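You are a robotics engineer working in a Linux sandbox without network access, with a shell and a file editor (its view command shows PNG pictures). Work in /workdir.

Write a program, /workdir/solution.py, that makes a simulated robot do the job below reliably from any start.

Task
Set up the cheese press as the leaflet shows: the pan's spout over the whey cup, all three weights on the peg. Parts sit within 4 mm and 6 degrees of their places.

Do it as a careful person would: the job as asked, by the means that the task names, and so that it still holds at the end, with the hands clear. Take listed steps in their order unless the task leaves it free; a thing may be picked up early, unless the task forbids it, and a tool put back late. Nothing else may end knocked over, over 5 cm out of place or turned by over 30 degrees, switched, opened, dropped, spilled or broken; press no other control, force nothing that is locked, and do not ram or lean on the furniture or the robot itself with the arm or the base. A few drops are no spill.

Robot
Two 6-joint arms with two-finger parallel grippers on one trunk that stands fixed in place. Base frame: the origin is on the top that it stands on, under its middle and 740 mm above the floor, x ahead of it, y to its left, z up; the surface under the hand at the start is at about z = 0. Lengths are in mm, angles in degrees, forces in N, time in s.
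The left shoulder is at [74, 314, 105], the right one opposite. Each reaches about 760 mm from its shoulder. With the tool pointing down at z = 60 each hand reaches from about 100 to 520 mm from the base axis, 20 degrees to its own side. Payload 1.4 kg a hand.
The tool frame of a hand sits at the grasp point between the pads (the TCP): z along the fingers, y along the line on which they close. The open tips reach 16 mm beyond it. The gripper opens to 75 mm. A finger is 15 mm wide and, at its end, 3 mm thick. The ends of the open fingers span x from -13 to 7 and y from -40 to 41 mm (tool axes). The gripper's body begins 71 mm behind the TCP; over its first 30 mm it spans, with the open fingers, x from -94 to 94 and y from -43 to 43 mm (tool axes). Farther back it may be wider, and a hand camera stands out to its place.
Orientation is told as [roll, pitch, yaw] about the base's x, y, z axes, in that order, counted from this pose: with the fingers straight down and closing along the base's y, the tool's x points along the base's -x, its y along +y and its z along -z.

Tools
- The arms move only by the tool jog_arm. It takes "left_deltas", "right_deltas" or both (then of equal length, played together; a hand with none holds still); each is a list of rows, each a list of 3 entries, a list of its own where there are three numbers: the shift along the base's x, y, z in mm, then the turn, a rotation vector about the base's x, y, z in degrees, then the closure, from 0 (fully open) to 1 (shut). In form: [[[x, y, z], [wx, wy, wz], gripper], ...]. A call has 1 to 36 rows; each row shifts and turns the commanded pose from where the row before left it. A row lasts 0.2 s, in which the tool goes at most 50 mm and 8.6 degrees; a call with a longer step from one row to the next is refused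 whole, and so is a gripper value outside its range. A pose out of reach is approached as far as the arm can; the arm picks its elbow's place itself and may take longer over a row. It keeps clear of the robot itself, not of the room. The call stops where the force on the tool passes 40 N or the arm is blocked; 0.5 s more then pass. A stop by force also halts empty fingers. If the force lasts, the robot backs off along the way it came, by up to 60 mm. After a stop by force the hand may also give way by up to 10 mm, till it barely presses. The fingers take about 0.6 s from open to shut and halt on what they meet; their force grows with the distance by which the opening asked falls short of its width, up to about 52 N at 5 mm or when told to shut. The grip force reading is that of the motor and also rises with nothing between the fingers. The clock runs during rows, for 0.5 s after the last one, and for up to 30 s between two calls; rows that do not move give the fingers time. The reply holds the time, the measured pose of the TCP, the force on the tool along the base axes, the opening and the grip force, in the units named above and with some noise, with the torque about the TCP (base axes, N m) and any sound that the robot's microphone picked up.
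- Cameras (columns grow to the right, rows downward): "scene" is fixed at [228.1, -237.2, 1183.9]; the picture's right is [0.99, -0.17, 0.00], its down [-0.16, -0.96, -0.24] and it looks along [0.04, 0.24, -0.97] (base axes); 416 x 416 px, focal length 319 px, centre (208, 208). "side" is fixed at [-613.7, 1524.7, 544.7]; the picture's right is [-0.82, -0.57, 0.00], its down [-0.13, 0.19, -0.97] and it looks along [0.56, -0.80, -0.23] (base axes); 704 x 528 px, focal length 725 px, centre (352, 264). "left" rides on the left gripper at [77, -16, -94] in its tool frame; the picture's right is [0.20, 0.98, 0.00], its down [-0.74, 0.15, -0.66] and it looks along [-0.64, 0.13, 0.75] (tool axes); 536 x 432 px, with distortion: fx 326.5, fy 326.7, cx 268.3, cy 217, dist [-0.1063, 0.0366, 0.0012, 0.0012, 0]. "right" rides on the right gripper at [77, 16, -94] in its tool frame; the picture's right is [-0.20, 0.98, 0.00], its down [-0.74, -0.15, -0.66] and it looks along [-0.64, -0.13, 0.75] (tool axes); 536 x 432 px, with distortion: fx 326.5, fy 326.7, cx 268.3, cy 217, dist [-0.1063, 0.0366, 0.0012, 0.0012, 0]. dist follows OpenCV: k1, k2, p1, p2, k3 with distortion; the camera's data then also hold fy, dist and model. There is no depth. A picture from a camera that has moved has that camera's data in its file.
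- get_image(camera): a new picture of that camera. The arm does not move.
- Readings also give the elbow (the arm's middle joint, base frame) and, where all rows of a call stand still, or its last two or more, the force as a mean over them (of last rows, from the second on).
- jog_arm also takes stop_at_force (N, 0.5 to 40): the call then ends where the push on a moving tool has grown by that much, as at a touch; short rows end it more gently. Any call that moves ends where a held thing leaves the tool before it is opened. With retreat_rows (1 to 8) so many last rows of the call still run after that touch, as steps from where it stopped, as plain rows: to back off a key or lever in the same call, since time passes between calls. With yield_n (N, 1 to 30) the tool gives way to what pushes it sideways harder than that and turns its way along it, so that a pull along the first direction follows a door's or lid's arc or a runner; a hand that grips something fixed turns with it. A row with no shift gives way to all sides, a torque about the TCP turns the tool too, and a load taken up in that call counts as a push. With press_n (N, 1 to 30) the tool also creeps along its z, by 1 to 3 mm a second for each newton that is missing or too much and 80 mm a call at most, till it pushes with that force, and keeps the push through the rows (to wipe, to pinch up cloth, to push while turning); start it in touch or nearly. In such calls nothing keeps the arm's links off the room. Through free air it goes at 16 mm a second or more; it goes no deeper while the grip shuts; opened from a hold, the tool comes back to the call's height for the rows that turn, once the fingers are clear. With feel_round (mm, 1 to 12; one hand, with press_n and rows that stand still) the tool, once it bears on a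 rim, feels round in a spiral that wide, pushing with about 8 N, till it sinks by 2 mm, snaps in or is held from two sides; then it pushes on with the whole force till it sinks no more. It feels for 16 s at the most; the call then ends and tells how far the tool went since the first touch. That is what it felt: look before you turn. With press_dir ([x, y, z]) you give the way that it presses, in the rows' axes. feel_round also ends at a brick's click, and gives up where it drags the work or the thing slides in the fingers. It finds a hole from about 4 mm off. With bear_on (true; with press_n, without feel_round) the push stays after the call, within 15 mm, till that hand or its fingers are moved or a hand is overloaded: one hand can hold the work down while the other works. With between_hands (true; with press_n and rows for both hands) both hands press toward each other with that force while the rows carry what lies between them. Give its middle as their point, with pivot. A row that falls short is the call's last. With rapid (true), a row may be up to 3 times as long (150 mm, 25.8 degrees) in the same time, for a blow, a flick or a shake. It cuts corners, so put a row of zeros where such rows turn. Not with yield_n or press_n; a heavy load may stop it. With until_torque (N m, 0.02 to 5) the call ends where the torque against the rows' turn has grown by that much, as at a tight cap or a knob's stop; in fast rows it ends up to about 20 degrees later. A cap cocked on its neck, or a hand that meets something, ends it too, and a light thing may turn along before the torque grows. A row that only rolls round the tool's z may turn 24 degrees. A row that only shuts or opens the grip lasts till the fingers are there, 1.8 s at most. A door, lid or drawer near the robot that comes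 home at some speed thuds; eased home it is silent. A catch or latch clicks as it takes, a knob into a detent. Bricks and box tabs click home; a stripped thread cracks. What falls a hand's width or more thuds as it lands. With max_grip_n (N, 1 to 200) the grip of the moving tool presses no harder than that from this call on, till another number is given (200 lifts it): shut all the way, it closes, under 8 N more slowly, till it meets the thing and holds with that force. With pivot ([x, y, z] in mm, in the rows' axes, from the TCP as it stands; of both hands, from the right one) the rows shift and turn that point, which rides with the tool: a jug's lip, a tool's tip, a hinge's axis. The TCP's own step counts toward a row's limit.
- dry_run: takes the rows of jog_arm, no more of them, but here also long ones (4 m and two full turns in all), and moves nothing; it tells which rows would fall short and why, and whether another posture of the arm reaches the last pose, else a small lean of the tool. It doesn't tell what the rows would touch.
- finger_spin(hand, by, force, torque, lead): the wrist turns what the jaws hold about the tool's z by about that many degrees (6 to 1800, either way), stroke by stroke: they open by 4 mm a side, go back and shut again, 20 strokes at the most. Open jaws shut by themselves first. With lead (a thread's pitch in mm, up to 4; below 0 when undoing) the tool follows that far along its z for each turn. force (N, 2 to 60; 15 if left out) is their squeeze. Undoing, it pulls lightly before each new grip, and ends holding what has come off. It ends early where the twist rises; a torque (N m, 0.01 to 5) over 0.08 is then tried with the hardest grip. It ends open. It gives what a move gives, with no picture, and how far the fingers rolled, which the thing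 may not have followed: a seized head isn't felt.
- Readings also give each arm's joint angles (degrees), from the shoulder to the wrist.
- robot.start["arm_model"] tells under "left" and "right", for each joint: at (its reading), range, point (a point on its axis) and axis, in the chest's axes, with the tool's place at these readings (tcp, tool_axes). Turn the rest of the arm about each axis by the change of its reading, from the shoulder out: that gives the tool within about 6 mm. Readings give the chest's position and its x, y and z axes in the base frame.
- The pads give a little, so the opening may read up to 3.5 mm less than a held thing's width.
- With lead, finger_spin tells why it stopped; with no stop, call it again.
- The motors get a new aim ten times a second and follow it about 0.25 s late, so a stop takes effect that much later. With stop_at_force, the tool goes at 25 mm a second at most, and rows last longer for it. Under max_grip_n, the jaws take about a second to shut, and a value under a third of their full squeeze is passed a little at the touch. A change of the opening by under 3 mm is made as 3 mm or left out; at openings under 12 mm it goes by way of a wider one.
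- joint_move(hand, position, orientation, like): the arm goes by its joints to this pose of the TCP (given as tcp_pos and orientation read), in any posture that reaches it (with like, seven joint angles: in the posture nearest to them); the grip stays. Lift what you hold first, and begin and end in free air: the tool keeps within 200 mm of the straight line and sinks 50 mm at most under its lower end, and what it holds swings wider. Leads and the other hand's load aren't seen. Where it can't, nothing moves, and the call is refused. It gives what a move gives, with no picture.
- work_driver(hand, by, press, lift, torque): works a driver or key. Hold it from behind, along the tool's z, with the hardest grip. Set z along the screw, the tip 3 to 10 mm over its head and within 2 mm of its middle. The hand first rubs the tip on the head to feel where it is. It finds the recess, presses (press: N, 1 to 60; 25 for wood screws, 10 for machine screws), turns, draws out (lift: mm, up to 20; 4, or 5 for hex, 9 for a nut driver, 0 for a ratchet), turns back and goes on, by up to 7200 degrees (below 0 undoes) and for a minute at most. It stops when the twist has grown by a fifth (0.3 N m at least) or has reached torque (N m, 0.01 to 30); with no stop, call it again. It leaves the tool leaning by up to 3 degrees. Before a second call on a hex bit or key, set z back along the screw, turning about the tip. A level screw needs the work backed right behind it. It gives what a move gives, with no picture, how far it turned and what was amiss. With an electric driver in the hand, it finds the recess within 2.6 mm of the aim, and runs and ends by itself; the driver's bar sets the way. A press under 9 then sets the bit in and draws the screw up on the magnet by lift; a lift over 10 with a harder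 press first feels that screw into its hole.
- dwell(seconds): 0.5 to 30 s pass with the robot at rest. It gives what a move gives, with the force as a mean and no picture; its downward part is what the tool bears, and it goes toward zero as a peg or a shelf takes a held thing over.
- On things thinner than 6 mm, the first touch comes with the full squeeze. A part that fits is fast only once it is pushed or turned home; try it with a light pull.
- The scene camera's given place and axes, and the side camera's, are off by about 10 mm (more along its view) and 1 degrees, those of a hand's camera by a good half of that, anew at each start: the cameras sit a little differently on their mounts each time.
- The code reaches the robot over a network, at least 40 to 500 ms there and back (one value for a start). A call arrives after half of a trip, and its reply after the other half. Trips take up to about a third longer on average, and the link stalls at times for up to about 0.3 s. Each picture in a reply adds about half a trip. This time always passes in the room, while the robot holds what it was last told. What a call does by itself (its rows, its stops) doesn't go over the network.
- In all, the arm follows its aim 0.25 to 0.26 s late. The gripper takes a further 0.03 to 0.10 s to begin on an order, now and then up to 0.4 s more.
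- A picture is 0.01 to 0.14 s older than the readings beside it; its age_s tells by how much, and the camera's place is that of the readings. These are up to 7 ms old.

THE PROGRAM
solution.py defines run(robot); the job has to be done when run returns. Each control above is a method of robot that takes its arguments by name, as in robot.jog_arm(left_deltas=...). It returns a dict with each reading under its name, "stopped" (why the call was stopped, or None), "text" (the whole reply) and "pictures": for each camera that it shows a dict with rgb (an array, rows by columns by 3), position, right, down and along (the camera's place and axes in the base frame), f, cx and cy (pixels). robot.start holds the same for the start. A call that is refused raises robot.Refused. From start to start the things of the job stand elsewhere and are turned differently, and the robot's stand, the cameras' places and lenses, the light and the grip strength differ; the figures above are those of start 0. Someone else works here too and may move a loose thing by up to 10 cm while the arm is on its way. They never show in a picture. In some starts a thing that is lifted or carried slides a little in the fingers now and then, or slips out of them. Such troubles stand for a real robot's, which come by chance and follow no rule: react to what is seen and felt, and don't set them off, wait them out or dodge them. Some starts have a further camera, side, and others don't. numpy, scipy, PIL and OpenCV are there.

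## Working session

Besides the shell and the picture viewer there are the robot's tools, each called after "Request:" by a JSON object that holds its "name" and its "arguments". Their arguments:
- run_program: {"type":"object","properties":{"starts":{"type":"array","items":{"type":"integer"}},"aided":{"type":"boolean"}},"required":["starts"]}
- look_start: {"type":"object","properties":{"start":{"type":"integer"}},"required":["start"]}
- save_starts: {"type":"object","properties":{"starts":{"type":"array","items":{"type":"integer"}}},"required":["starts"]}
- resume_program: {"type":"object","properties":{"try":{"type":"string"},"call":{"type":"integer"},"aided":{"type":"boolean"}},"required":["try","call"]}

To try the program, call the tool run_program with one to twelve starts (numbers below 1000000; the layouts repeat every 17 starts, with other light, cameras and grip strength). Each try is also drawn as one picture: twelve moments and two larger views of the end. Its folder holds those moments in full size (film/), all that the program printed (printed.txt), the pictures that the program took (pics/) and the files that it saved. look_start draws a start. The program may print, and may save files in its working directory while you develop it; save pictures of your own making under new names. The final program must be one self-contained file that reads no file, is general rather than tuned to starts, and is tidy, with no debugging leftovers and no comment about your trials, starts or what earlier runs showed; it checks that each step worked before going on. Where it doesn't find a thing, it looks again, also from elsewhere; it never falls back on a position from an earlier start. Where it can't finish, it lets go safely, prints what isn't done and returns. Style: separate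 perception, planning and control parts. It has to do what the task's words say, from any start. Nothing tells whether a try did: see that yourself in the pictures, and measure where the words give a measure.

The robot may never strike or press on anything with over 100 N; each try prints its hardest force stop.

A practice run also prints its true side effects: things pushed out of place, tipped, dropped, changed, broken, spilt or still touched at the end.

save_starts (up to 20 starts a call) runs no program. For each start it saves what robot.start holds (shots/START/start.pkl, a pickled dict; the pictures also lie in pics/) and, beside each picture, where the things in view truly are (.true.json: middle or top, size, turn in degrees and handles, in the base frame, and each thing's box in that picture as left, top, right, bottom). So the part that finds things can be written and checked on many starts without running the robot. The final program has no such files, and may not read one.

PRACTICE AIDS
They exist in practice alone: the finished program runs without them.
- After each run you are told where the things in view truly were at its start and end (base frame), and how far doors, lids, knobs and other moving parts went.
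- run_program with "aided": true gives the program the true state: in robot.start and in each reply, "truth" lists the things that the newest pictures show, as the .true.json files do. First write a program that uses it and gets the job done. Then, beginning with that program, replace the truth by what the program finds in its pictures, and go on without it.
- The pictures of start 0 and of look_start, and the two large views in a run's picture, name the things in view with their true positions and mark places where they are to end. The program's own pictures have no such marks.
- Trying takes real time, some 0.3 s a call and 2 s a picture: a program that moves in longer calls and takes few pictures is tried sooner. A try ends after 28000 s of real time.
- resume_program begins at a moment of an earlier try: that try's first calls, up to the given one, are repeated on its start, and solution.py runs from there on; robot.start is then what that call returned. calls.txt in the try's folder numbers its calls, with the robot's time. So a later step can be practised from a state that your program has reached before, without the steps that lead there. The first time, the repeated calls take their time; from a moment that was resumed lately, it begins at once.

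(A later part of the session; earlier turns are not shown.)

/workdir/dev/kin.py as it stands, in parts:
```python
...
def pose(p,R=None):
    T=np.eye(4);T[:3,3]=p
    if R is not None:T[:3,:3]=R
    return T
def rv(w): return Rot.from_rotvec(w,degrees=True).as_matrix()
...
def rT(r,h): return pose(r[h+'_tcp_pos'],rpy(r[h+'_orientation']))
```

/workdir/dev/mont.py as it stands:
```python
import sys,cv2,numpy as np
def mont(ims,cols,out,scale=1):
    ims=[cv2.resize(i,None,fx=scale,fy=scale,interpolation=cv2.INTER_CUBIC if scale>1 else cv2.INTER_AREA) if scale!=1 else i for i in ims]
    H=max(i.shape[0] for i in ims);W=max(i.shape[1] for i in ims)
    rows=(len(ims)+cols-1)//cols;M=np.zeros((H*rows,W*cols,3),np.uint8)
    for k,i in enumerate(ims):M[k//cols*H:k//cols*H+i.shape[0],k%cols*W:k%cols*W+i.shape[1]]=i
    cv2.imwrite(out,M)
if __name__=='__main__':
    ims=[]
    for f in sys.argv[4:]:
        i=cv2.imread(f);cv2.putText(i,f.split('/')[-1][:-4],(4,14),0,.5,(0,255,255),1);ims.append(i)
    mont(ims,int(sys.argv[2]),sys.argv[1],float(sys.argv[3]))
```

View /workdir/tmp/a.png

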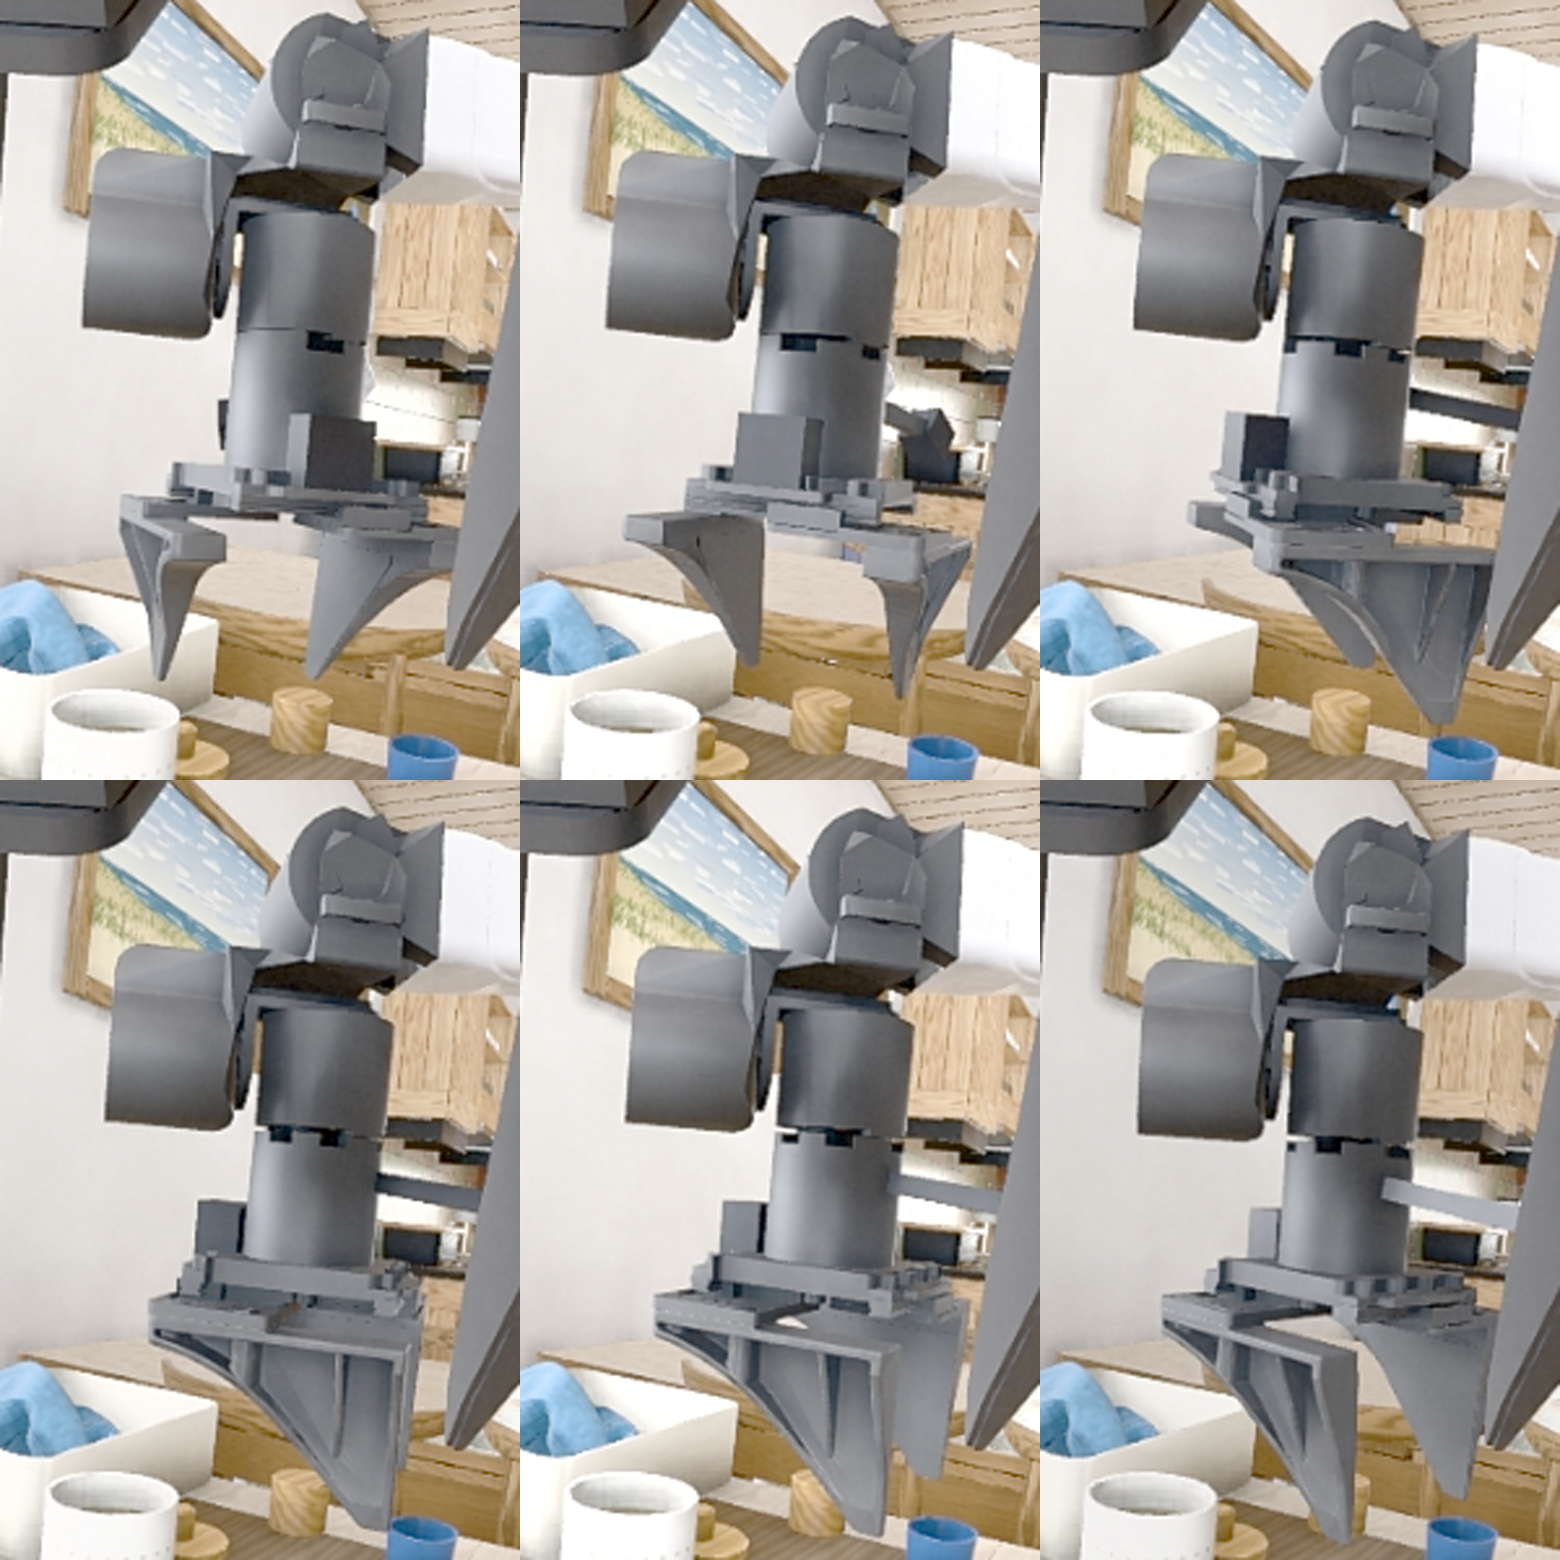

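View /workdir/tmp/b.png

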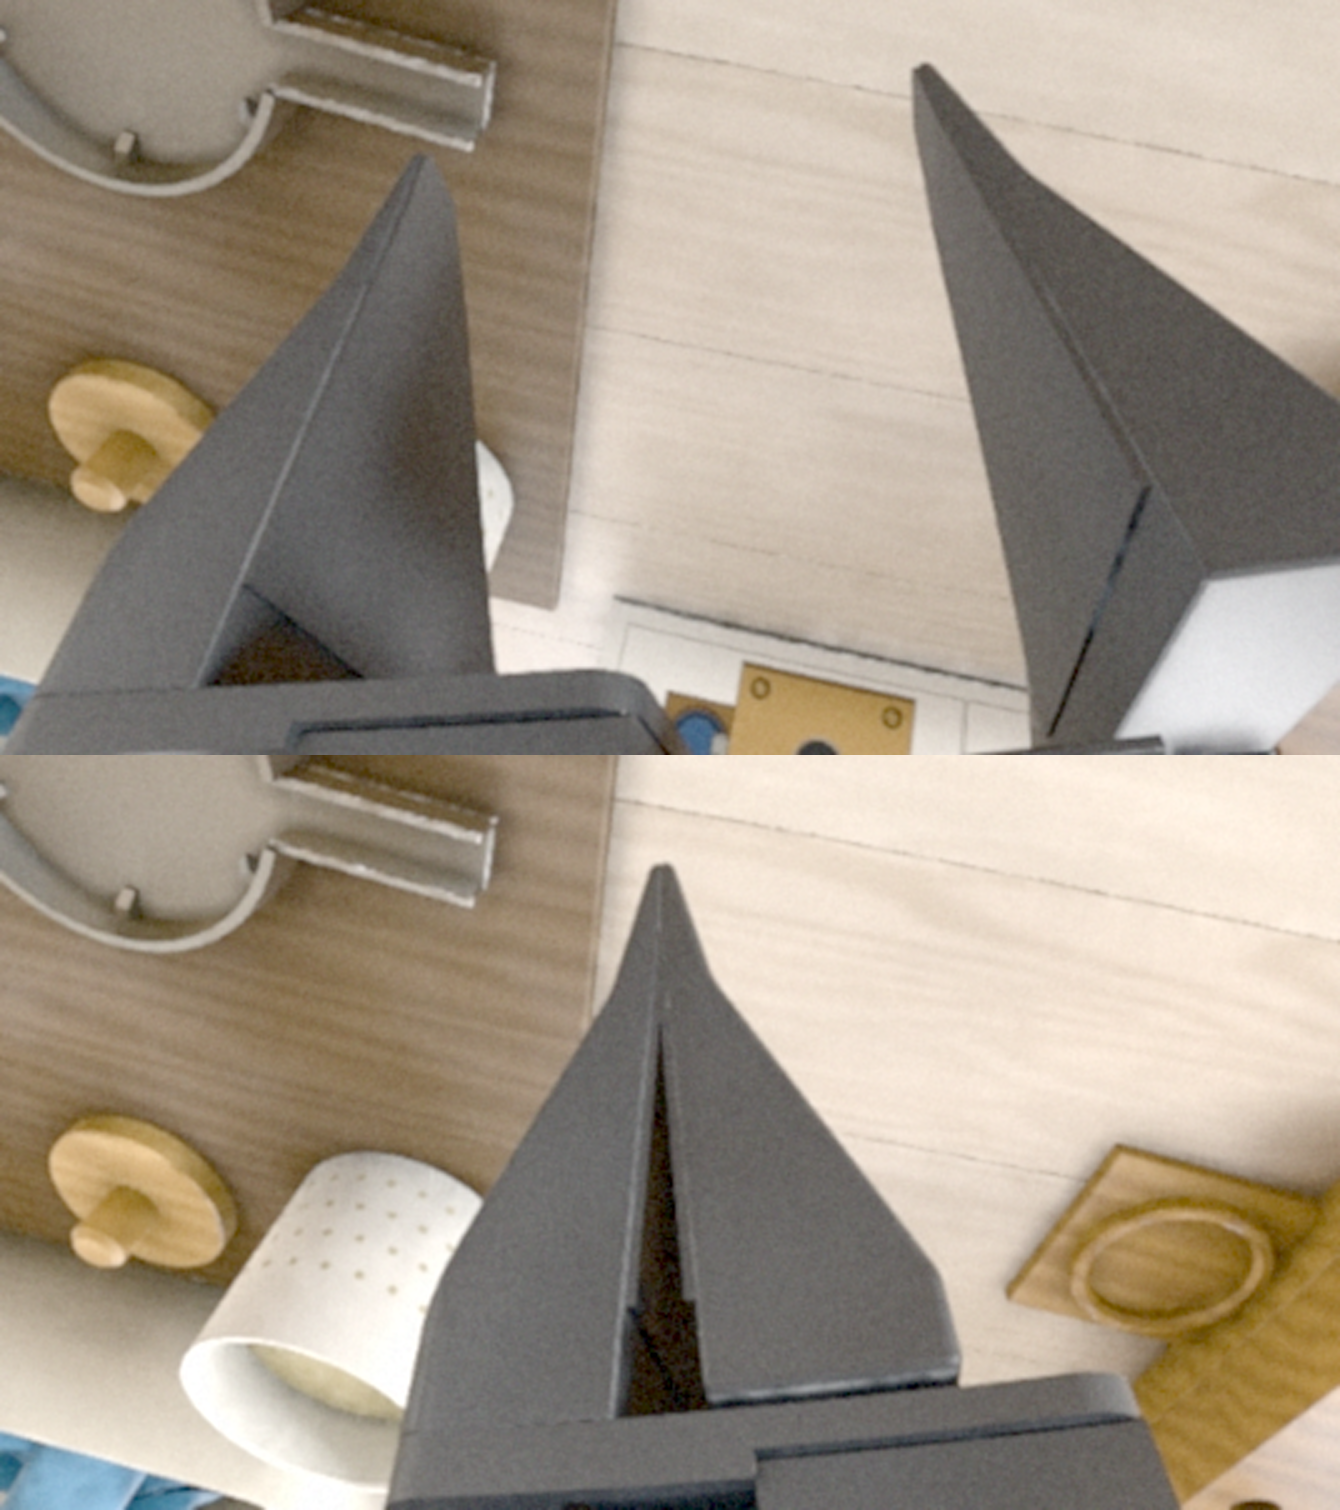

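```bash
cd /workdir; cat > dev/fit0.py <<'EOF'
"""offline shape/pose fitter"""
import numpy as np, cv2
from kin import *
class Pic:
    def __init__(s,p):
        s.rgb=p['rgb'];s.img=cv2.GaussianBlur(p['rgb'].astype(np.float32),(0,0),.7)
        s.f=np.array([p['f'],p.get('fy',p['f'])]);s.c=np.array([p['cx'],p['cy']],float);s.d=p.get('dist',np.zeros(5))
        R=np.array([p['right'],p['down'],p['along']]).T;u,_,v=np.linalg.svd(R)
        s.T=pose(p['position'],u@v);s.h,s.w=s.rgb.shape[:2]
    def proj(s,P):
        z=np.maximum(P[...,2],1);x=P[...,0]/z;y=P[...,1]/z;r=np.minimum(x*x+y*y,2);k1,k2,p1,p2,_=s.d
        g=1+k1*r+k2*r*r
        return np.stack([x*g+2*p1*x*y+p2*(r+2*x*x),y*g+p1*(r+2*y*y)+2*p2*x*y],-1)*s.f+s.c
    def ray(s,uv):
        K=np.array([[s.f[0],0,s.c[0]],[0,s.f[1],s.c[1]],[0,0,1]])
        n=cv2.undistortPoints(np.array(uv,float).reshape(-1,1,2),K,np.array(s.d)).reshape(-1,2)
        return np.c_[n,np.ones(len(n))]
    def search(s,uv,n,reach,thr=4):
        k=np.arange(-reach-1,reach+1.01,.5);t=np.c_[-n[:,1],n[:,0]]
        acc=0
        for o in(-1,0,1):
            m=(uv[:,None]+k[None,:,None]*n[:,None]+o*t[:,None]).astype(np.float32)
            acc=acc+cv2.remap(s.img,m[...,0],m[...,1],cv2.INTER_CUBIC,borderMode=cv2.BORDER_REPLICATE)/3
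        g=np.linalg.norm(acc[:,2:]-acc[:,:-2],axis=2);k=k[1:-1]
        pk=(g[:,1:-1]>=g[:,:-2])&(g[:,1:-1]>g[:,2:])
        sc=pk*np.minimum(g[:,1:-1],40)*np.exp(-.5*(k[1:-1]/(.7*reach))**2)
        i=sc.argmax(1)+1;a=np.arange(len(uv));g0,g1,g2=g[a,i-1],g[a,i],g[a,i+1]
        off=k[i]+.5*np.clip(.5*(g0-g2)/np.minimum(g0-2*g1+g2,-1e-6),-1,1)
        return off,np.where((sc.max(1)>0)&(g1>thr),np.minimum(g1/15,1),0)
def ap(T,P): return P@T[:3,:3].T+T[:3,3]
def seg(a,b,n=None,step=5):
    a=np.array(a,float);b=np.array(b,float)
    t=(np.arange(n)+.5)/n
    return a+(b-a)*t[:,None],np.tile((b-a)/np.linalg.norm(b-a),(n,1))
def circ(x,y,z,r,n):
    a=np.arange(n)*2*np.pi/n
    return np.c_[x+r*np.cos(a),y+r*np.sin(a),np.full(n,z)],np.c_[-np.sin(a),np.cos(a),np.zeros(n)]
def sil(x,y,r,z0,z1,eye,n,r1=None):
    d=eye[:2]-[x,y];D=np.linalg.norm(d);a=np.arctan2(d[1],d[0]);b=np.arccos(min(r/D,1));r1=r if r1 is None else r1
    return [seg([x+r*np.cos(a+s*b),y+r*np.sin(a+s*b),z0],[x+r1*np.cos(a+s*b),y+r1*np.sin(a+s*b),z1],n) for s in(1,-1)]
def cat(l): return np.vstack([a for a,b in l]),np.vstack([b for a,b in l])
def twist(v): return pose(v[:3],rv(v[3:6]))
def solve(pics,model,x0,sig,reaches=(10,6,4,3,2,2),show=None,thr=4):
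    """model(x,i)-> P(cam frame), tangents, visible"""
    x=np.array(x0,float);sig=np.array(sig,float)
    for reach in reaches:
        H=np.diag(1/sig**2);b=(x0-x)/sig**2;res=[];dr=[]
        for i,p in enumerate(pics):
            P,Tn,vis=model(x,i);uv=p.proj(P);t=p.proj(P+.1*Tn)-uv;t/=np.linalg.norm(t,axis=1)[:,None]+1e-12;n=np.c_[t[:,1],-t[:,0]]
            vis=vis&(uv[:,0]>3)&(uv[:,0]<p.w-4)&(uv[:,1]>3)&(uv[:,1]<p.h-4)&(P[:,2]>10)
            if vis.sum()==0: res.append(np.zeros(0));dr.append(None);continue
            off,w=p.search(uv[vis],n[vis],reach,thr)
            idx=model.dep(i) if hasattr(model,'dep') else range(len(x));idx=list(idx)
            J=np.zeros((vis.sum(),len(idx)))
            for c,j in enumerate(idx):
                y=x.copy();y[j]+=1e-3;J[:,c]=((p.proj(model(y,i)[0])-uv)*n).sum(1)[vis]/1e-3
            w=w/(1+(off/(reach*.3))**2)**(1 if reach>3 else 2)
            H[np.ix_(idx,idx)]+=J.T@(J*w[:,None]);b[idx]+=J.T@(w*off);res.append(off[w>.1]);dr.append((uv[vis],n[vis],off,w))
        x=x+np.linalg.solve(H,b)
    return x,res,dr,np.sqrt(np.diag(np.linalg.inv(H)))
def draw(p,d,scale=2,gamma=1):
    im=cv2.resize((255*(p.rgb[...,::-1]/255.)**gamma).astype(np.uint8),None,fx=scale,fy=scale,interpolation=cv2.INTER_CUBIC)
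    if d is not None:
        for u,n,o,w in zip(*d):
            c=((u+.5)*scale-.5)*16
            cv2.circle(im,(int(c[0]),int(c[1])),16,(0,255,0) if w>.15 else (0,0,255),-1,cv2.LINE_AA,4)
    return im
EOF
cat > dev/fing.py <<'EOF'
import sys,pickle;sys.path.insert(0,'dev')
from fit0 import *
from mont import mont
np.set_printoptions(precision=2,suppress=True,linewidth=150)
L=[l for l in pickle.load(open('runs/006_start4/log.pkl','rb')) if l.get('tag')=='fingers']
pics=[Pic(l['pic']) for l in L];W=[l['r']['right_grip_width'] for l in L];print(W)
M=np.linalg.inv(rT(L[0]['r'],'right'))@pics[0].T
def tri(obs,s):
    A=np.zeros((3,3));b=np.zeros(3)
    for k,uv in obs:
        d=M[:3,:3]@pics[k].ray([np.array(uv)/2.5+[0,130]])[0];d/=np.linalg.norm(d);o=M[:3,3]-[0,s*W[k]/2,0]
        Q=np.eye(3)-np.outer(d,d);A+=Q;b+=Q@o
    return np.linalg.solve(A,b)
for n,s,a,b in [('Ltip',-1,(422,155),(657,865-755)),('Lkink',-1,(340,268),(612,995-755)),('Lcorner',-1,(112,548),(443,1280-755)),('Lbase',-1,(35,695),(412,1432-755)),('Lin',-1,(200,685),(613,1415-755)),('Lslot',-1,(247,587),(632,1305-755)),
  ('Rtip',1,(925,65),(665,865-755)),('Rkink',1,(1025,170),(712,980-755)),('Rin',1,(1205,580),(708,1398-755)),('Rslot',1,(1147,487),(690,1300-755))]:
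    print(n,tri([(0,a),(4,b)],s))
EOF
python3 dev/fing.py
```

```text
[74.9, 56.0, 38.1, 18.9, 0.0]
Ltip [12.49  0.6   6.46]
Lkink [ 12.35  -4.98 -18.8 ]
Lcorner [ 13.06 -19.   -56.94]
Lbase [ 13.7  -18.55 -71.06]
Lin [ 13.02  -1.86 -70.47]
Lslot [ 13.36  -0.51 -61.7 ]
Rtip [13.37  1.95  5.2 ]
Rkink [ 12.77   7.75 -20.17]
Rin [ 13.13   5.71 -69.21]
Rslot [ 13.52   4.51 -61.3 ]
```

```bash
cd /workdir; cat > dev/fing2.py <<'EOF'
import sys,pickle;sys.path.insert(0,'dev')
from fit0 import *
from mont import mont
np.set_printoptions(precision=2,suppress=True,linewidth=150)
items=[]  # pic, hand, width, mount index
L=[l for l in pickle.load(open('runs/006_start4/log.pkl','rb')) if l.get('tag')=='fingers']
MN={};acc={'left':[],'right':[]}
for i in range(17):
    d=pickle.load(open(f'shots/{i}/start.pkl','rb'))
    for h in('right','left'):
        p=Pic(d['pictures'][h]);acc[h].append(np.linalg.inv(rT(d,h))@p.T)
        items.append((p,h,75.,len(items)))
for h in acc:
    M=np.mean(acc[h],0);u,_,v=np.linalg.svd(M[:3,:3]);M[:3,:3]=u@v;MN[h]=M;print(h,np.round(M,4).tolist())
for l in L: items.append((Pic(l['pic']),'right',l['r']['right_grip_width'],8))
S0=np.array([6.5,1.2,6.3,-9.5,20.5,-47, -2,-9,9,-35,-25,0,0])
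def lines(S,w,h):
    xf,t0,t1,z1,t2,z2,xb0,xb1,zb1,xb2,zb2,tb,_=S;out=[];vis=[]
    for s in(-1,1):
        f=lambda x,t,z:[x,s*(w/2+t),z]
        near=s*(1 if h=='right' else -1)>0
        inner=(w/2>24) or not near
        for a,b,n,v in[(f(xf,t0,16),f(xf,t1,z1),10,True),(f(xf,t1,z1),f(xf,t2,z2),20,True),(f(xf,t2,z2),f(xf,t2,-56),4,True),
                       (f(xb0,0,16),f(xb1,0,zb1),3,inner and w>10),(f(xb1,0,zb1),f(xb2,tb,zb2),20,inner and w>10),(f(xf,-.3,16),f(xf,t0+.3,16),1,True),(f(xf,0,0),f(xf,0.001,-40),10,False)]:
            out.append(seg(a,b,n));vis+=[v]*n
    return *cat(out),np.array(vis)
def cam(m,h): 
    M=MN[h].copy();M[:3,3]+=m[:3];M[:3,:3]=rv(m[3:])@M[:3,:3];return np.linalg.inv(M)
def coarse(p,h,w):
    P,Tn,vis=lines(S0,w,h);P=P[vis];Tn=Tn[vis]
    g=cv2.GaussianBlur(np.log(p.img.mean(2)+10),(0,0),1.5);gx=cv2.Sobel(g,cv2.CV_32F,1,0)/8;gy=cv2.Sobel(g,cv2.CV_32F,0,1)/8
    C=cam(np.zeros(6),h);Pc=ap(C,P);uv=p.proj(Pc);t=p.proj(Pc+.1*Tn@C[:3,:3].T)-uv;t/=np.linalg.norm(t,axis=1)[:,None]
    G=np.stack(np.meshgrid(*[np.arange(-20,20.1,1.25)]*3),-1).reshape(-1,3)
    U=p.proj(Pc[None]-(G@C[:3,:3].T)[:,None]);ok=(U[...,0]>0)&(U[...,0]<p.w-1)&(U[...,1]>0)&(U[...,1]<p.h-1)
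    u=np.clip(U.round().astype(int),0,[p.w-1,p.h-1]);a,b=gx[u[...,1],u[...,0]],gy[u[...,1],u[...,0]]
    sc=(np.clip(np.abs(a*t[:,1]-b*t[:,0])-2*np.abs(a*t[:,0]+b*t[:,1]),0,.05)*ok).sum(1)/np.maximum(ok.sum(1),len(P)*.7)
    return G[sc.argmax()],sc.max()
x0=np.r_[S0,np.zeros(34*6)];xs=x0.copy();n=len(S0)
for p,h,w,k in items[:34]:
    g,s=coarse(p,h,w);xs[n+6*k:n+6*k+3]=g
def model(x,i):
    p,h,w,k=items[i];P,Tn,vis=lines(x[:n],w,h);C=cam(x[n+6*k:n+6*k+6],h);return ap(C,P),Tn@C[:3,:3].T,vis
model.dep=lambda i:list(range(n))+list(range(n+6*items[i][3],n+6*items[i][3]+6))
sig=np.r_[[5,3,3,5,3,5,5,5,3,.01,10,3,1],np.tile([6,6,6,.6,.6,.6],34)]
import fit0
def solve2(reaches):
    global xs
    class M:
        dep=staticmethod(model.dep)
    x=xs.copy()
    for r in reaches:
        f=lambda y,i:model(y,i);f.dep=model.dep
        x1,res,dr,sd=solve([i[0] for i in items],f,x,sig*1e0,reaches=(r,))
        # add the pull of the true prior
        x=x1
        m=x[n:].reshape(-1,6)
    xs=x;return res,dr,sd
res,dr,sd=solve2((8,6,5,4,3,3,2,2,2))
print(xs[:n],sd[:n]);m=xs[n:].reshape(-1,6);print(m[0::2].mean(0),m[1::2].mean(0),m.std(0));print(m[:10]);print(np.concatenate(res).std())
mont([draw(items[i][0],dr[i],1.4,.6)[150:] for i in(0,1,2,3,35,38)],2,'tmp/a.png')
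EOF
python3 dev/fing2.py
```

```text
left [[0.2028, -0.7385, -0.643, 77.3849], [0.9792, 0.153, 0.133, -16.1741], [0.0002, -0.6566, 0.7542, -93.4359], [0.0, 0.0, 0.0, 1.0]]
right [[-0.2026, -0.7386, -0.643, 77.5353], [0.9793, -0.1527, -0.1331, 16.0951], [0.0001, -0.6567, 0.7542, -94.3128], [0.0, 0.0, 0.0, 1.0]]
[  6.27   2.69   7.41 -10.93  22.74 -47.94  -4.77 -16.26   3.67 -35.   -16.45   1.32   0.  ] [0.98 0.07 0.09 0.22 0.12 0.2  1.03 1.14 0.86 0.01 1.11 0.09 1.  ]
[-0.03  0.19  3.92 -0.09  0.19 -0.19] [-2.04  0.78  2.11 -0.03  0.06  0.14] [4.73 3.61 6.26 0.41 0.28 0.33]
[[-5.43 -2.17 12.53 -1.08 -0.1  -0.41]
 [ 0.39  0.22 -0.53 -0.15  0.2   0.  ]
 [ 0.63 -6.58  6.06  0.12  0.21  0.28]
 [-5.75 -0.25  1.39  0.44  0.22  0.05]
 [ 2.98 -2.76  4.1  -0.09  0.37 -0.57]
 [-0.44  0.98  9.44  0.27 -0.19 -0.05]
 [-0.15 -2.87  3.17  0.17  0.61  0.04]
 [-2.6   2.24  2.13 -0.41  0.03  0.16]
 [-5.24 -1.63  6.65 -0.52  0.23 -0.01]
 [-9.03 -3.5   1.9  -0.01 -0.05  0.58]]
0.193193615013945
```

View /workdir/tmp/a.png

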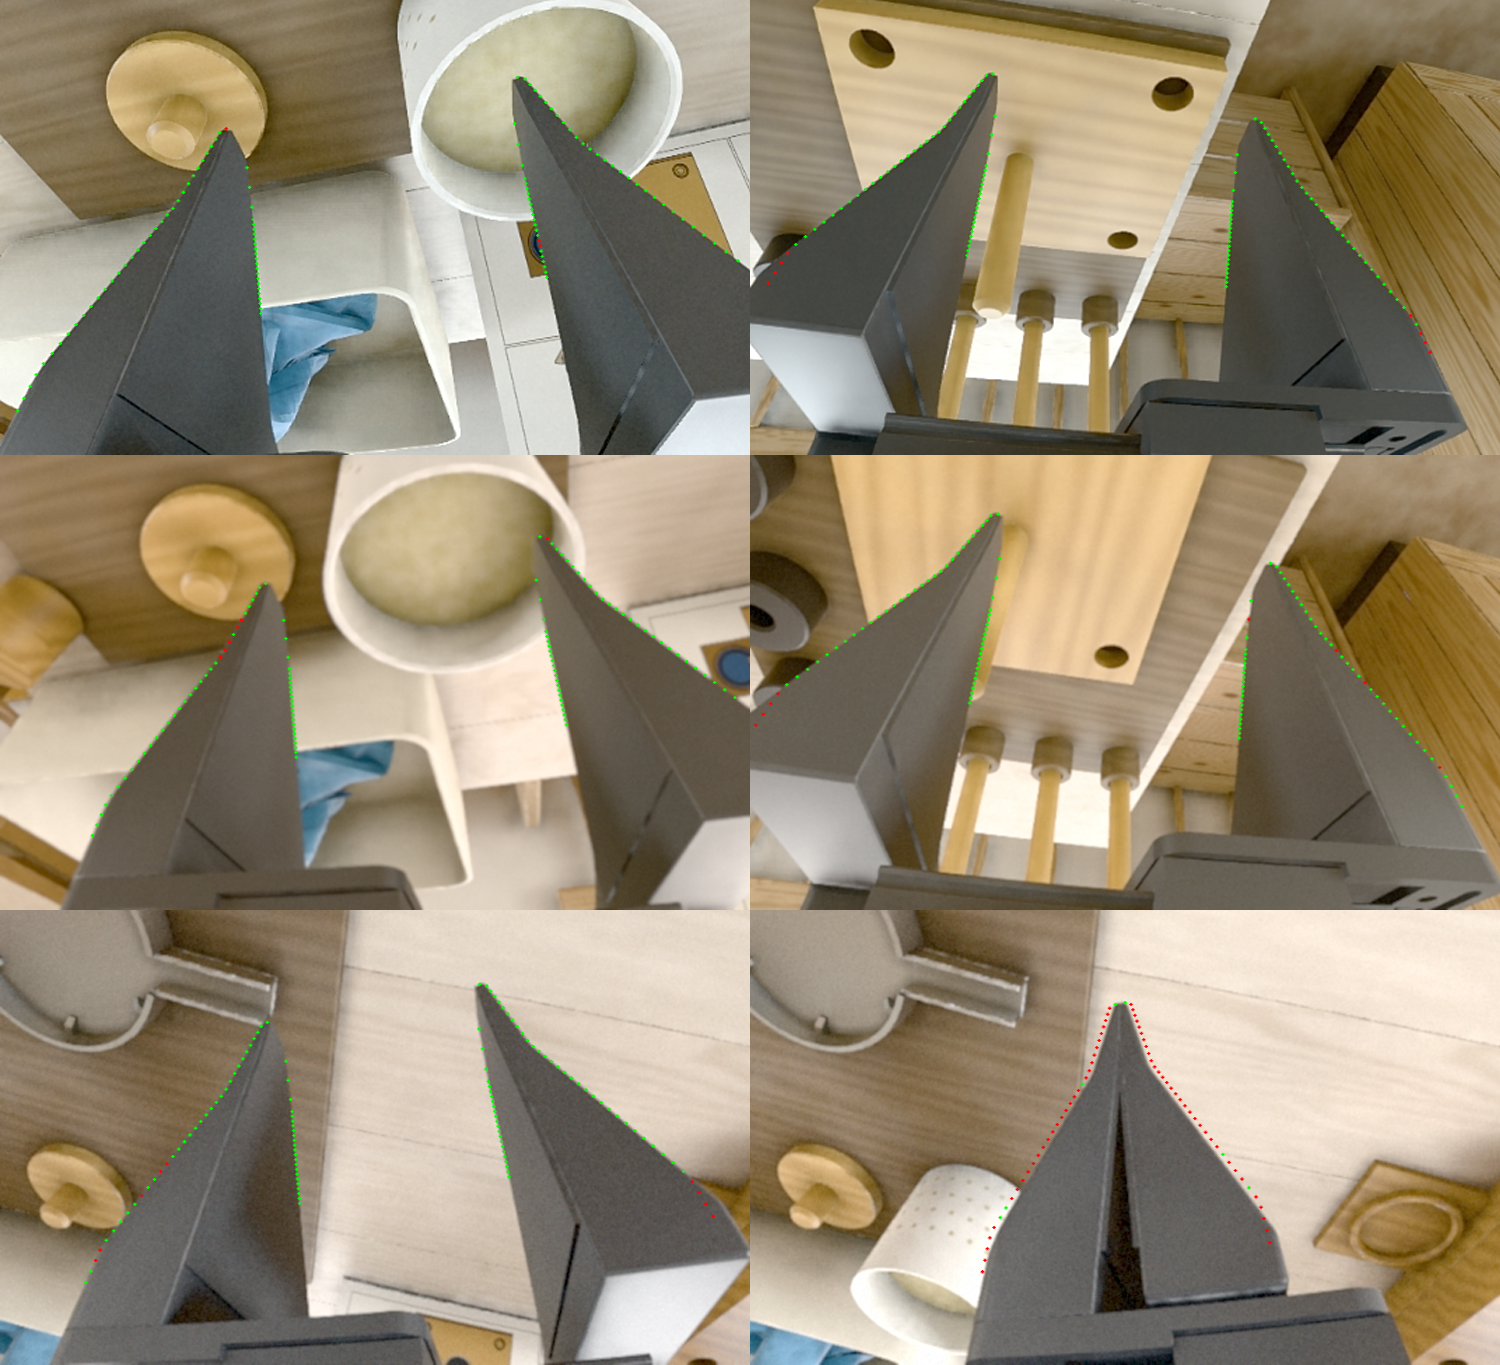

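```bash
cd /workdir
cat > dev/basefit.py <<'EOF'
import sys,pickle;sys.path.insert(0,'dev')
from fit0 import *
from mont import mont
np.set_printoptions(precision=2,suppress=True,linewidth=150)
def fmask(p):
    m=np.zeros((p.h,p.w),np.uint8);d=(p.img.max(2)<110)&(p.img.max(2)-p.img.min(2)<22)
    d=cv2.morphologyEx(d.astype(np.uint8),cv2.MORPH_OPEN,np.ones((3,3)));n,lab=cv2.connectedComponents(d)
    for k in np.unique(lab[-120:]):
        if k and (lab==k).sum()>3000:m[lab==k]=1
    m[330:]=1
    return cv2.dilate(m,np.ones((11,11)))
S0=np.array([100,85,50,76,61,9,59,64,54,0,0.])
def base(S,eye):
    a,b,h,hx,hy,rh,ri,ro,hr,_,_=S;out=[];vis=[]
    C=[(a,b),(-a,b),(-a,-b),(a,-b)]
    for i in range(4):
        p,q=C[i],C[(i+1)%4];out.append(seg([*p,h],[*q,h],30));vis+=[True]*30
        nrm=(np.array(p)+q)/2;face=(eye[:2]-nrm)@nrm/np.linalg.norm(nrm)>15
        out.append(seg([*p,0],[*q,0],20));vis+=[face and i!=3]*20
        out.append(circ(np.sign(p[0])*hx,np.sign(p[1])*hy,h,rh,24));vis+=[True]*24
    for r in(ri,ro):
        P,T=circ(0,0,hr,r,60);out.append((P,T));f=((eye[:2]-P[:,:2])*P[:,:2]).sum(1)>0;vis+=list(f if r==ri else ~f)
    return *cat(out),np.array(vis)
items=[]
for s in(0,1,6):
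    for l in pickle.load(open(f'runs/005_start{s}/log.pkl','rb')):
        if l.get('tag')=='cal':
            b=[t for t in l['truth'] if t['name']=='cheese press base'][0]
            B=pose([*b['centre'][:2],0],rv([0,0,b['yaw']]))@pose([-31.5,0,0])
            p=Pic(l['pic']);p.mask=fmask(p);items.append(dict(p=p,s=s,h=l['cam'],B=B,r=l['r'],C0=np.linalg.inv(p.T)@B))
def vismask(p,Pc):
    u=np.clip(p.proj(Pc).round().astype(int),0,[p.w-1,p.h-1]);return p.mask[u[:,1],u[:,0]]==0
def coarse(it):
    p=it['p'];g=cv2.GaussianBlur(np.log(p.img+10),(0,0),2.5);gx=cv2.Sobel(g,cv2.CV_32F,1,0)/8;gy=cv2.Sobel(g,cv2.CV_32F,0,1)/8
    C=it['C0'];P,Tn,vis=base(S0,np.linalg.inv(C)[:3,3]);P=ap(C,P[vis]);Tn=Tn[vis]@C[:3,:3].T
    uv=p.proj(P);t=p.proj(P+.1*Tn)-uv;t/=np.linalg.norm(t,axis=1)[:,None]
    G=np.stack(np.meshgrid(np.arange(-9,9,.5),np.arange(-9,9,.5),np.arange(-6,6.1,2)),-1).reshape(-1,3)
    best=(-1,)
    for dz in(-14,-7,0,7,14):
        U=p.proj(np.einsum('gij,nj->gni',rv(G),P+[0,0,dz]));ok=(U[...,0]>0)&(U[...,0]<p.w-1)&(U[...,1]>0)&(U[...,1]<p.h-1)
        u=np.clip(U.round().astype(int),0,[p.w-1,p.h-1]);a,b=gx[u[...,1],u[...,0]],gy[u[...,1],u[...,0]];ok&=p.mask[u[...,1],u[...,0]]==0
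        sc=(np.clip(np.linalg.norm(a*t[:,1:]-b*t[:,:1],axis=2)-np.linalg.norm(a*t[:,:1]+b*t[:,1:],axis=2),0,.1)*ok).sum(1)
        if sc.max()>best[0]:best=(sc.max(),pose([0,0,0],rv(G[sc.argmax()]))@pose([0,0,dz])@C)
    return best[1]
n=len(S0)
for it in items:
    it['C']=coarse(it)
    def m1(x,i):
        C=it['C']@twist(x);P,Tn,vis=base(S0,np.linalg.inv(it['C'])[:3,3]);P=ap(C,P);return P,Tn@C[:3,:3].T,vis&vismask(it['p'],P)
    x,_,_,_=solve([it['p']],m1,np.zeros(6),[10,10,10,3,3,3],(10,8,6,5,4));it['C']=it['C']@twist(x)
def model(x,i):
    it=items[i];C=it['C']@twist(x[n+6*i:n+6*i+6]);P,Tn,vis=base(x[:n],np.linalg.inv(it['C'])[:3,3]);P=ap(C,P);return P,Tn@C[:3,:3].T,vis&vismask(it['p'],P)
model.dep=lambda i:list(range(n))+list(range(n+6*i,n+6*i+6))
x,res,dr,sd=solve([i['p'] for i in items],model,np.r_[S0,np.zeros(6*len(items))],np.r_[[5,.001,5,5,5,5,5,5,5,1,1],np.tile([10,10,10,3,3,3],len(items))],(6,5,4,3,3,2,2,2))
print(x[:n],sd[:n],np.concatenate(res).std())
out=[]
for i,it in enumerate(items):
    C=it['C']@twist(x[n+6*i:n+6*i+6]);out.append(dict(s=it['s'],h=it['h'],B=it['B'],C=C,r=it['r'],T=it['p'].T,n=len(res[i]),sd=sd[n+6*i:n+6*i+6]))
pickle.dump(out,open('tmp/cal.pkl','wb'));print([o['n'] for o in out])
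mont([draw(items[i]['p'],dr[i],1.5)[:400] for i in(1,5,17,30,45,60)],2,'tmp/a.png')
EOF
time python3 dev/basefit.py
```

```text
[95.17 85.   49.85 72.3  62.1   8.17 60.3  62.15 53.03  0.    0.  ] [0.04 0.   0.15 0.04 0.03 0.02 0.05 0.05 0.17 1.   1.  ] 0.30767891552463644
[195, 196, 225, 183, 222, 194, 266, 220, 237, 214, 209, 207, 186, 215, 208, 282, 216, 266, 192, 159, 140, 201, 271, 277, 246, 162, 173, 206, 202, 120, 147, 141, 138, 100, 195, 213, 244, 213, 253, 235, 158, 176, 243, 235, 185, 243, 115, 203, 187, 212, 229, 251, 109, 229, 250, 241, 213, 248, 112, 151, 241, 215, 246, 226, 242, 107, 106, 154, 202, 192, 238, 254, 172, 168, 251, 253, 191, 100]
real	6m25.909s
user	6m8.029s
sys	0m14.641s
```

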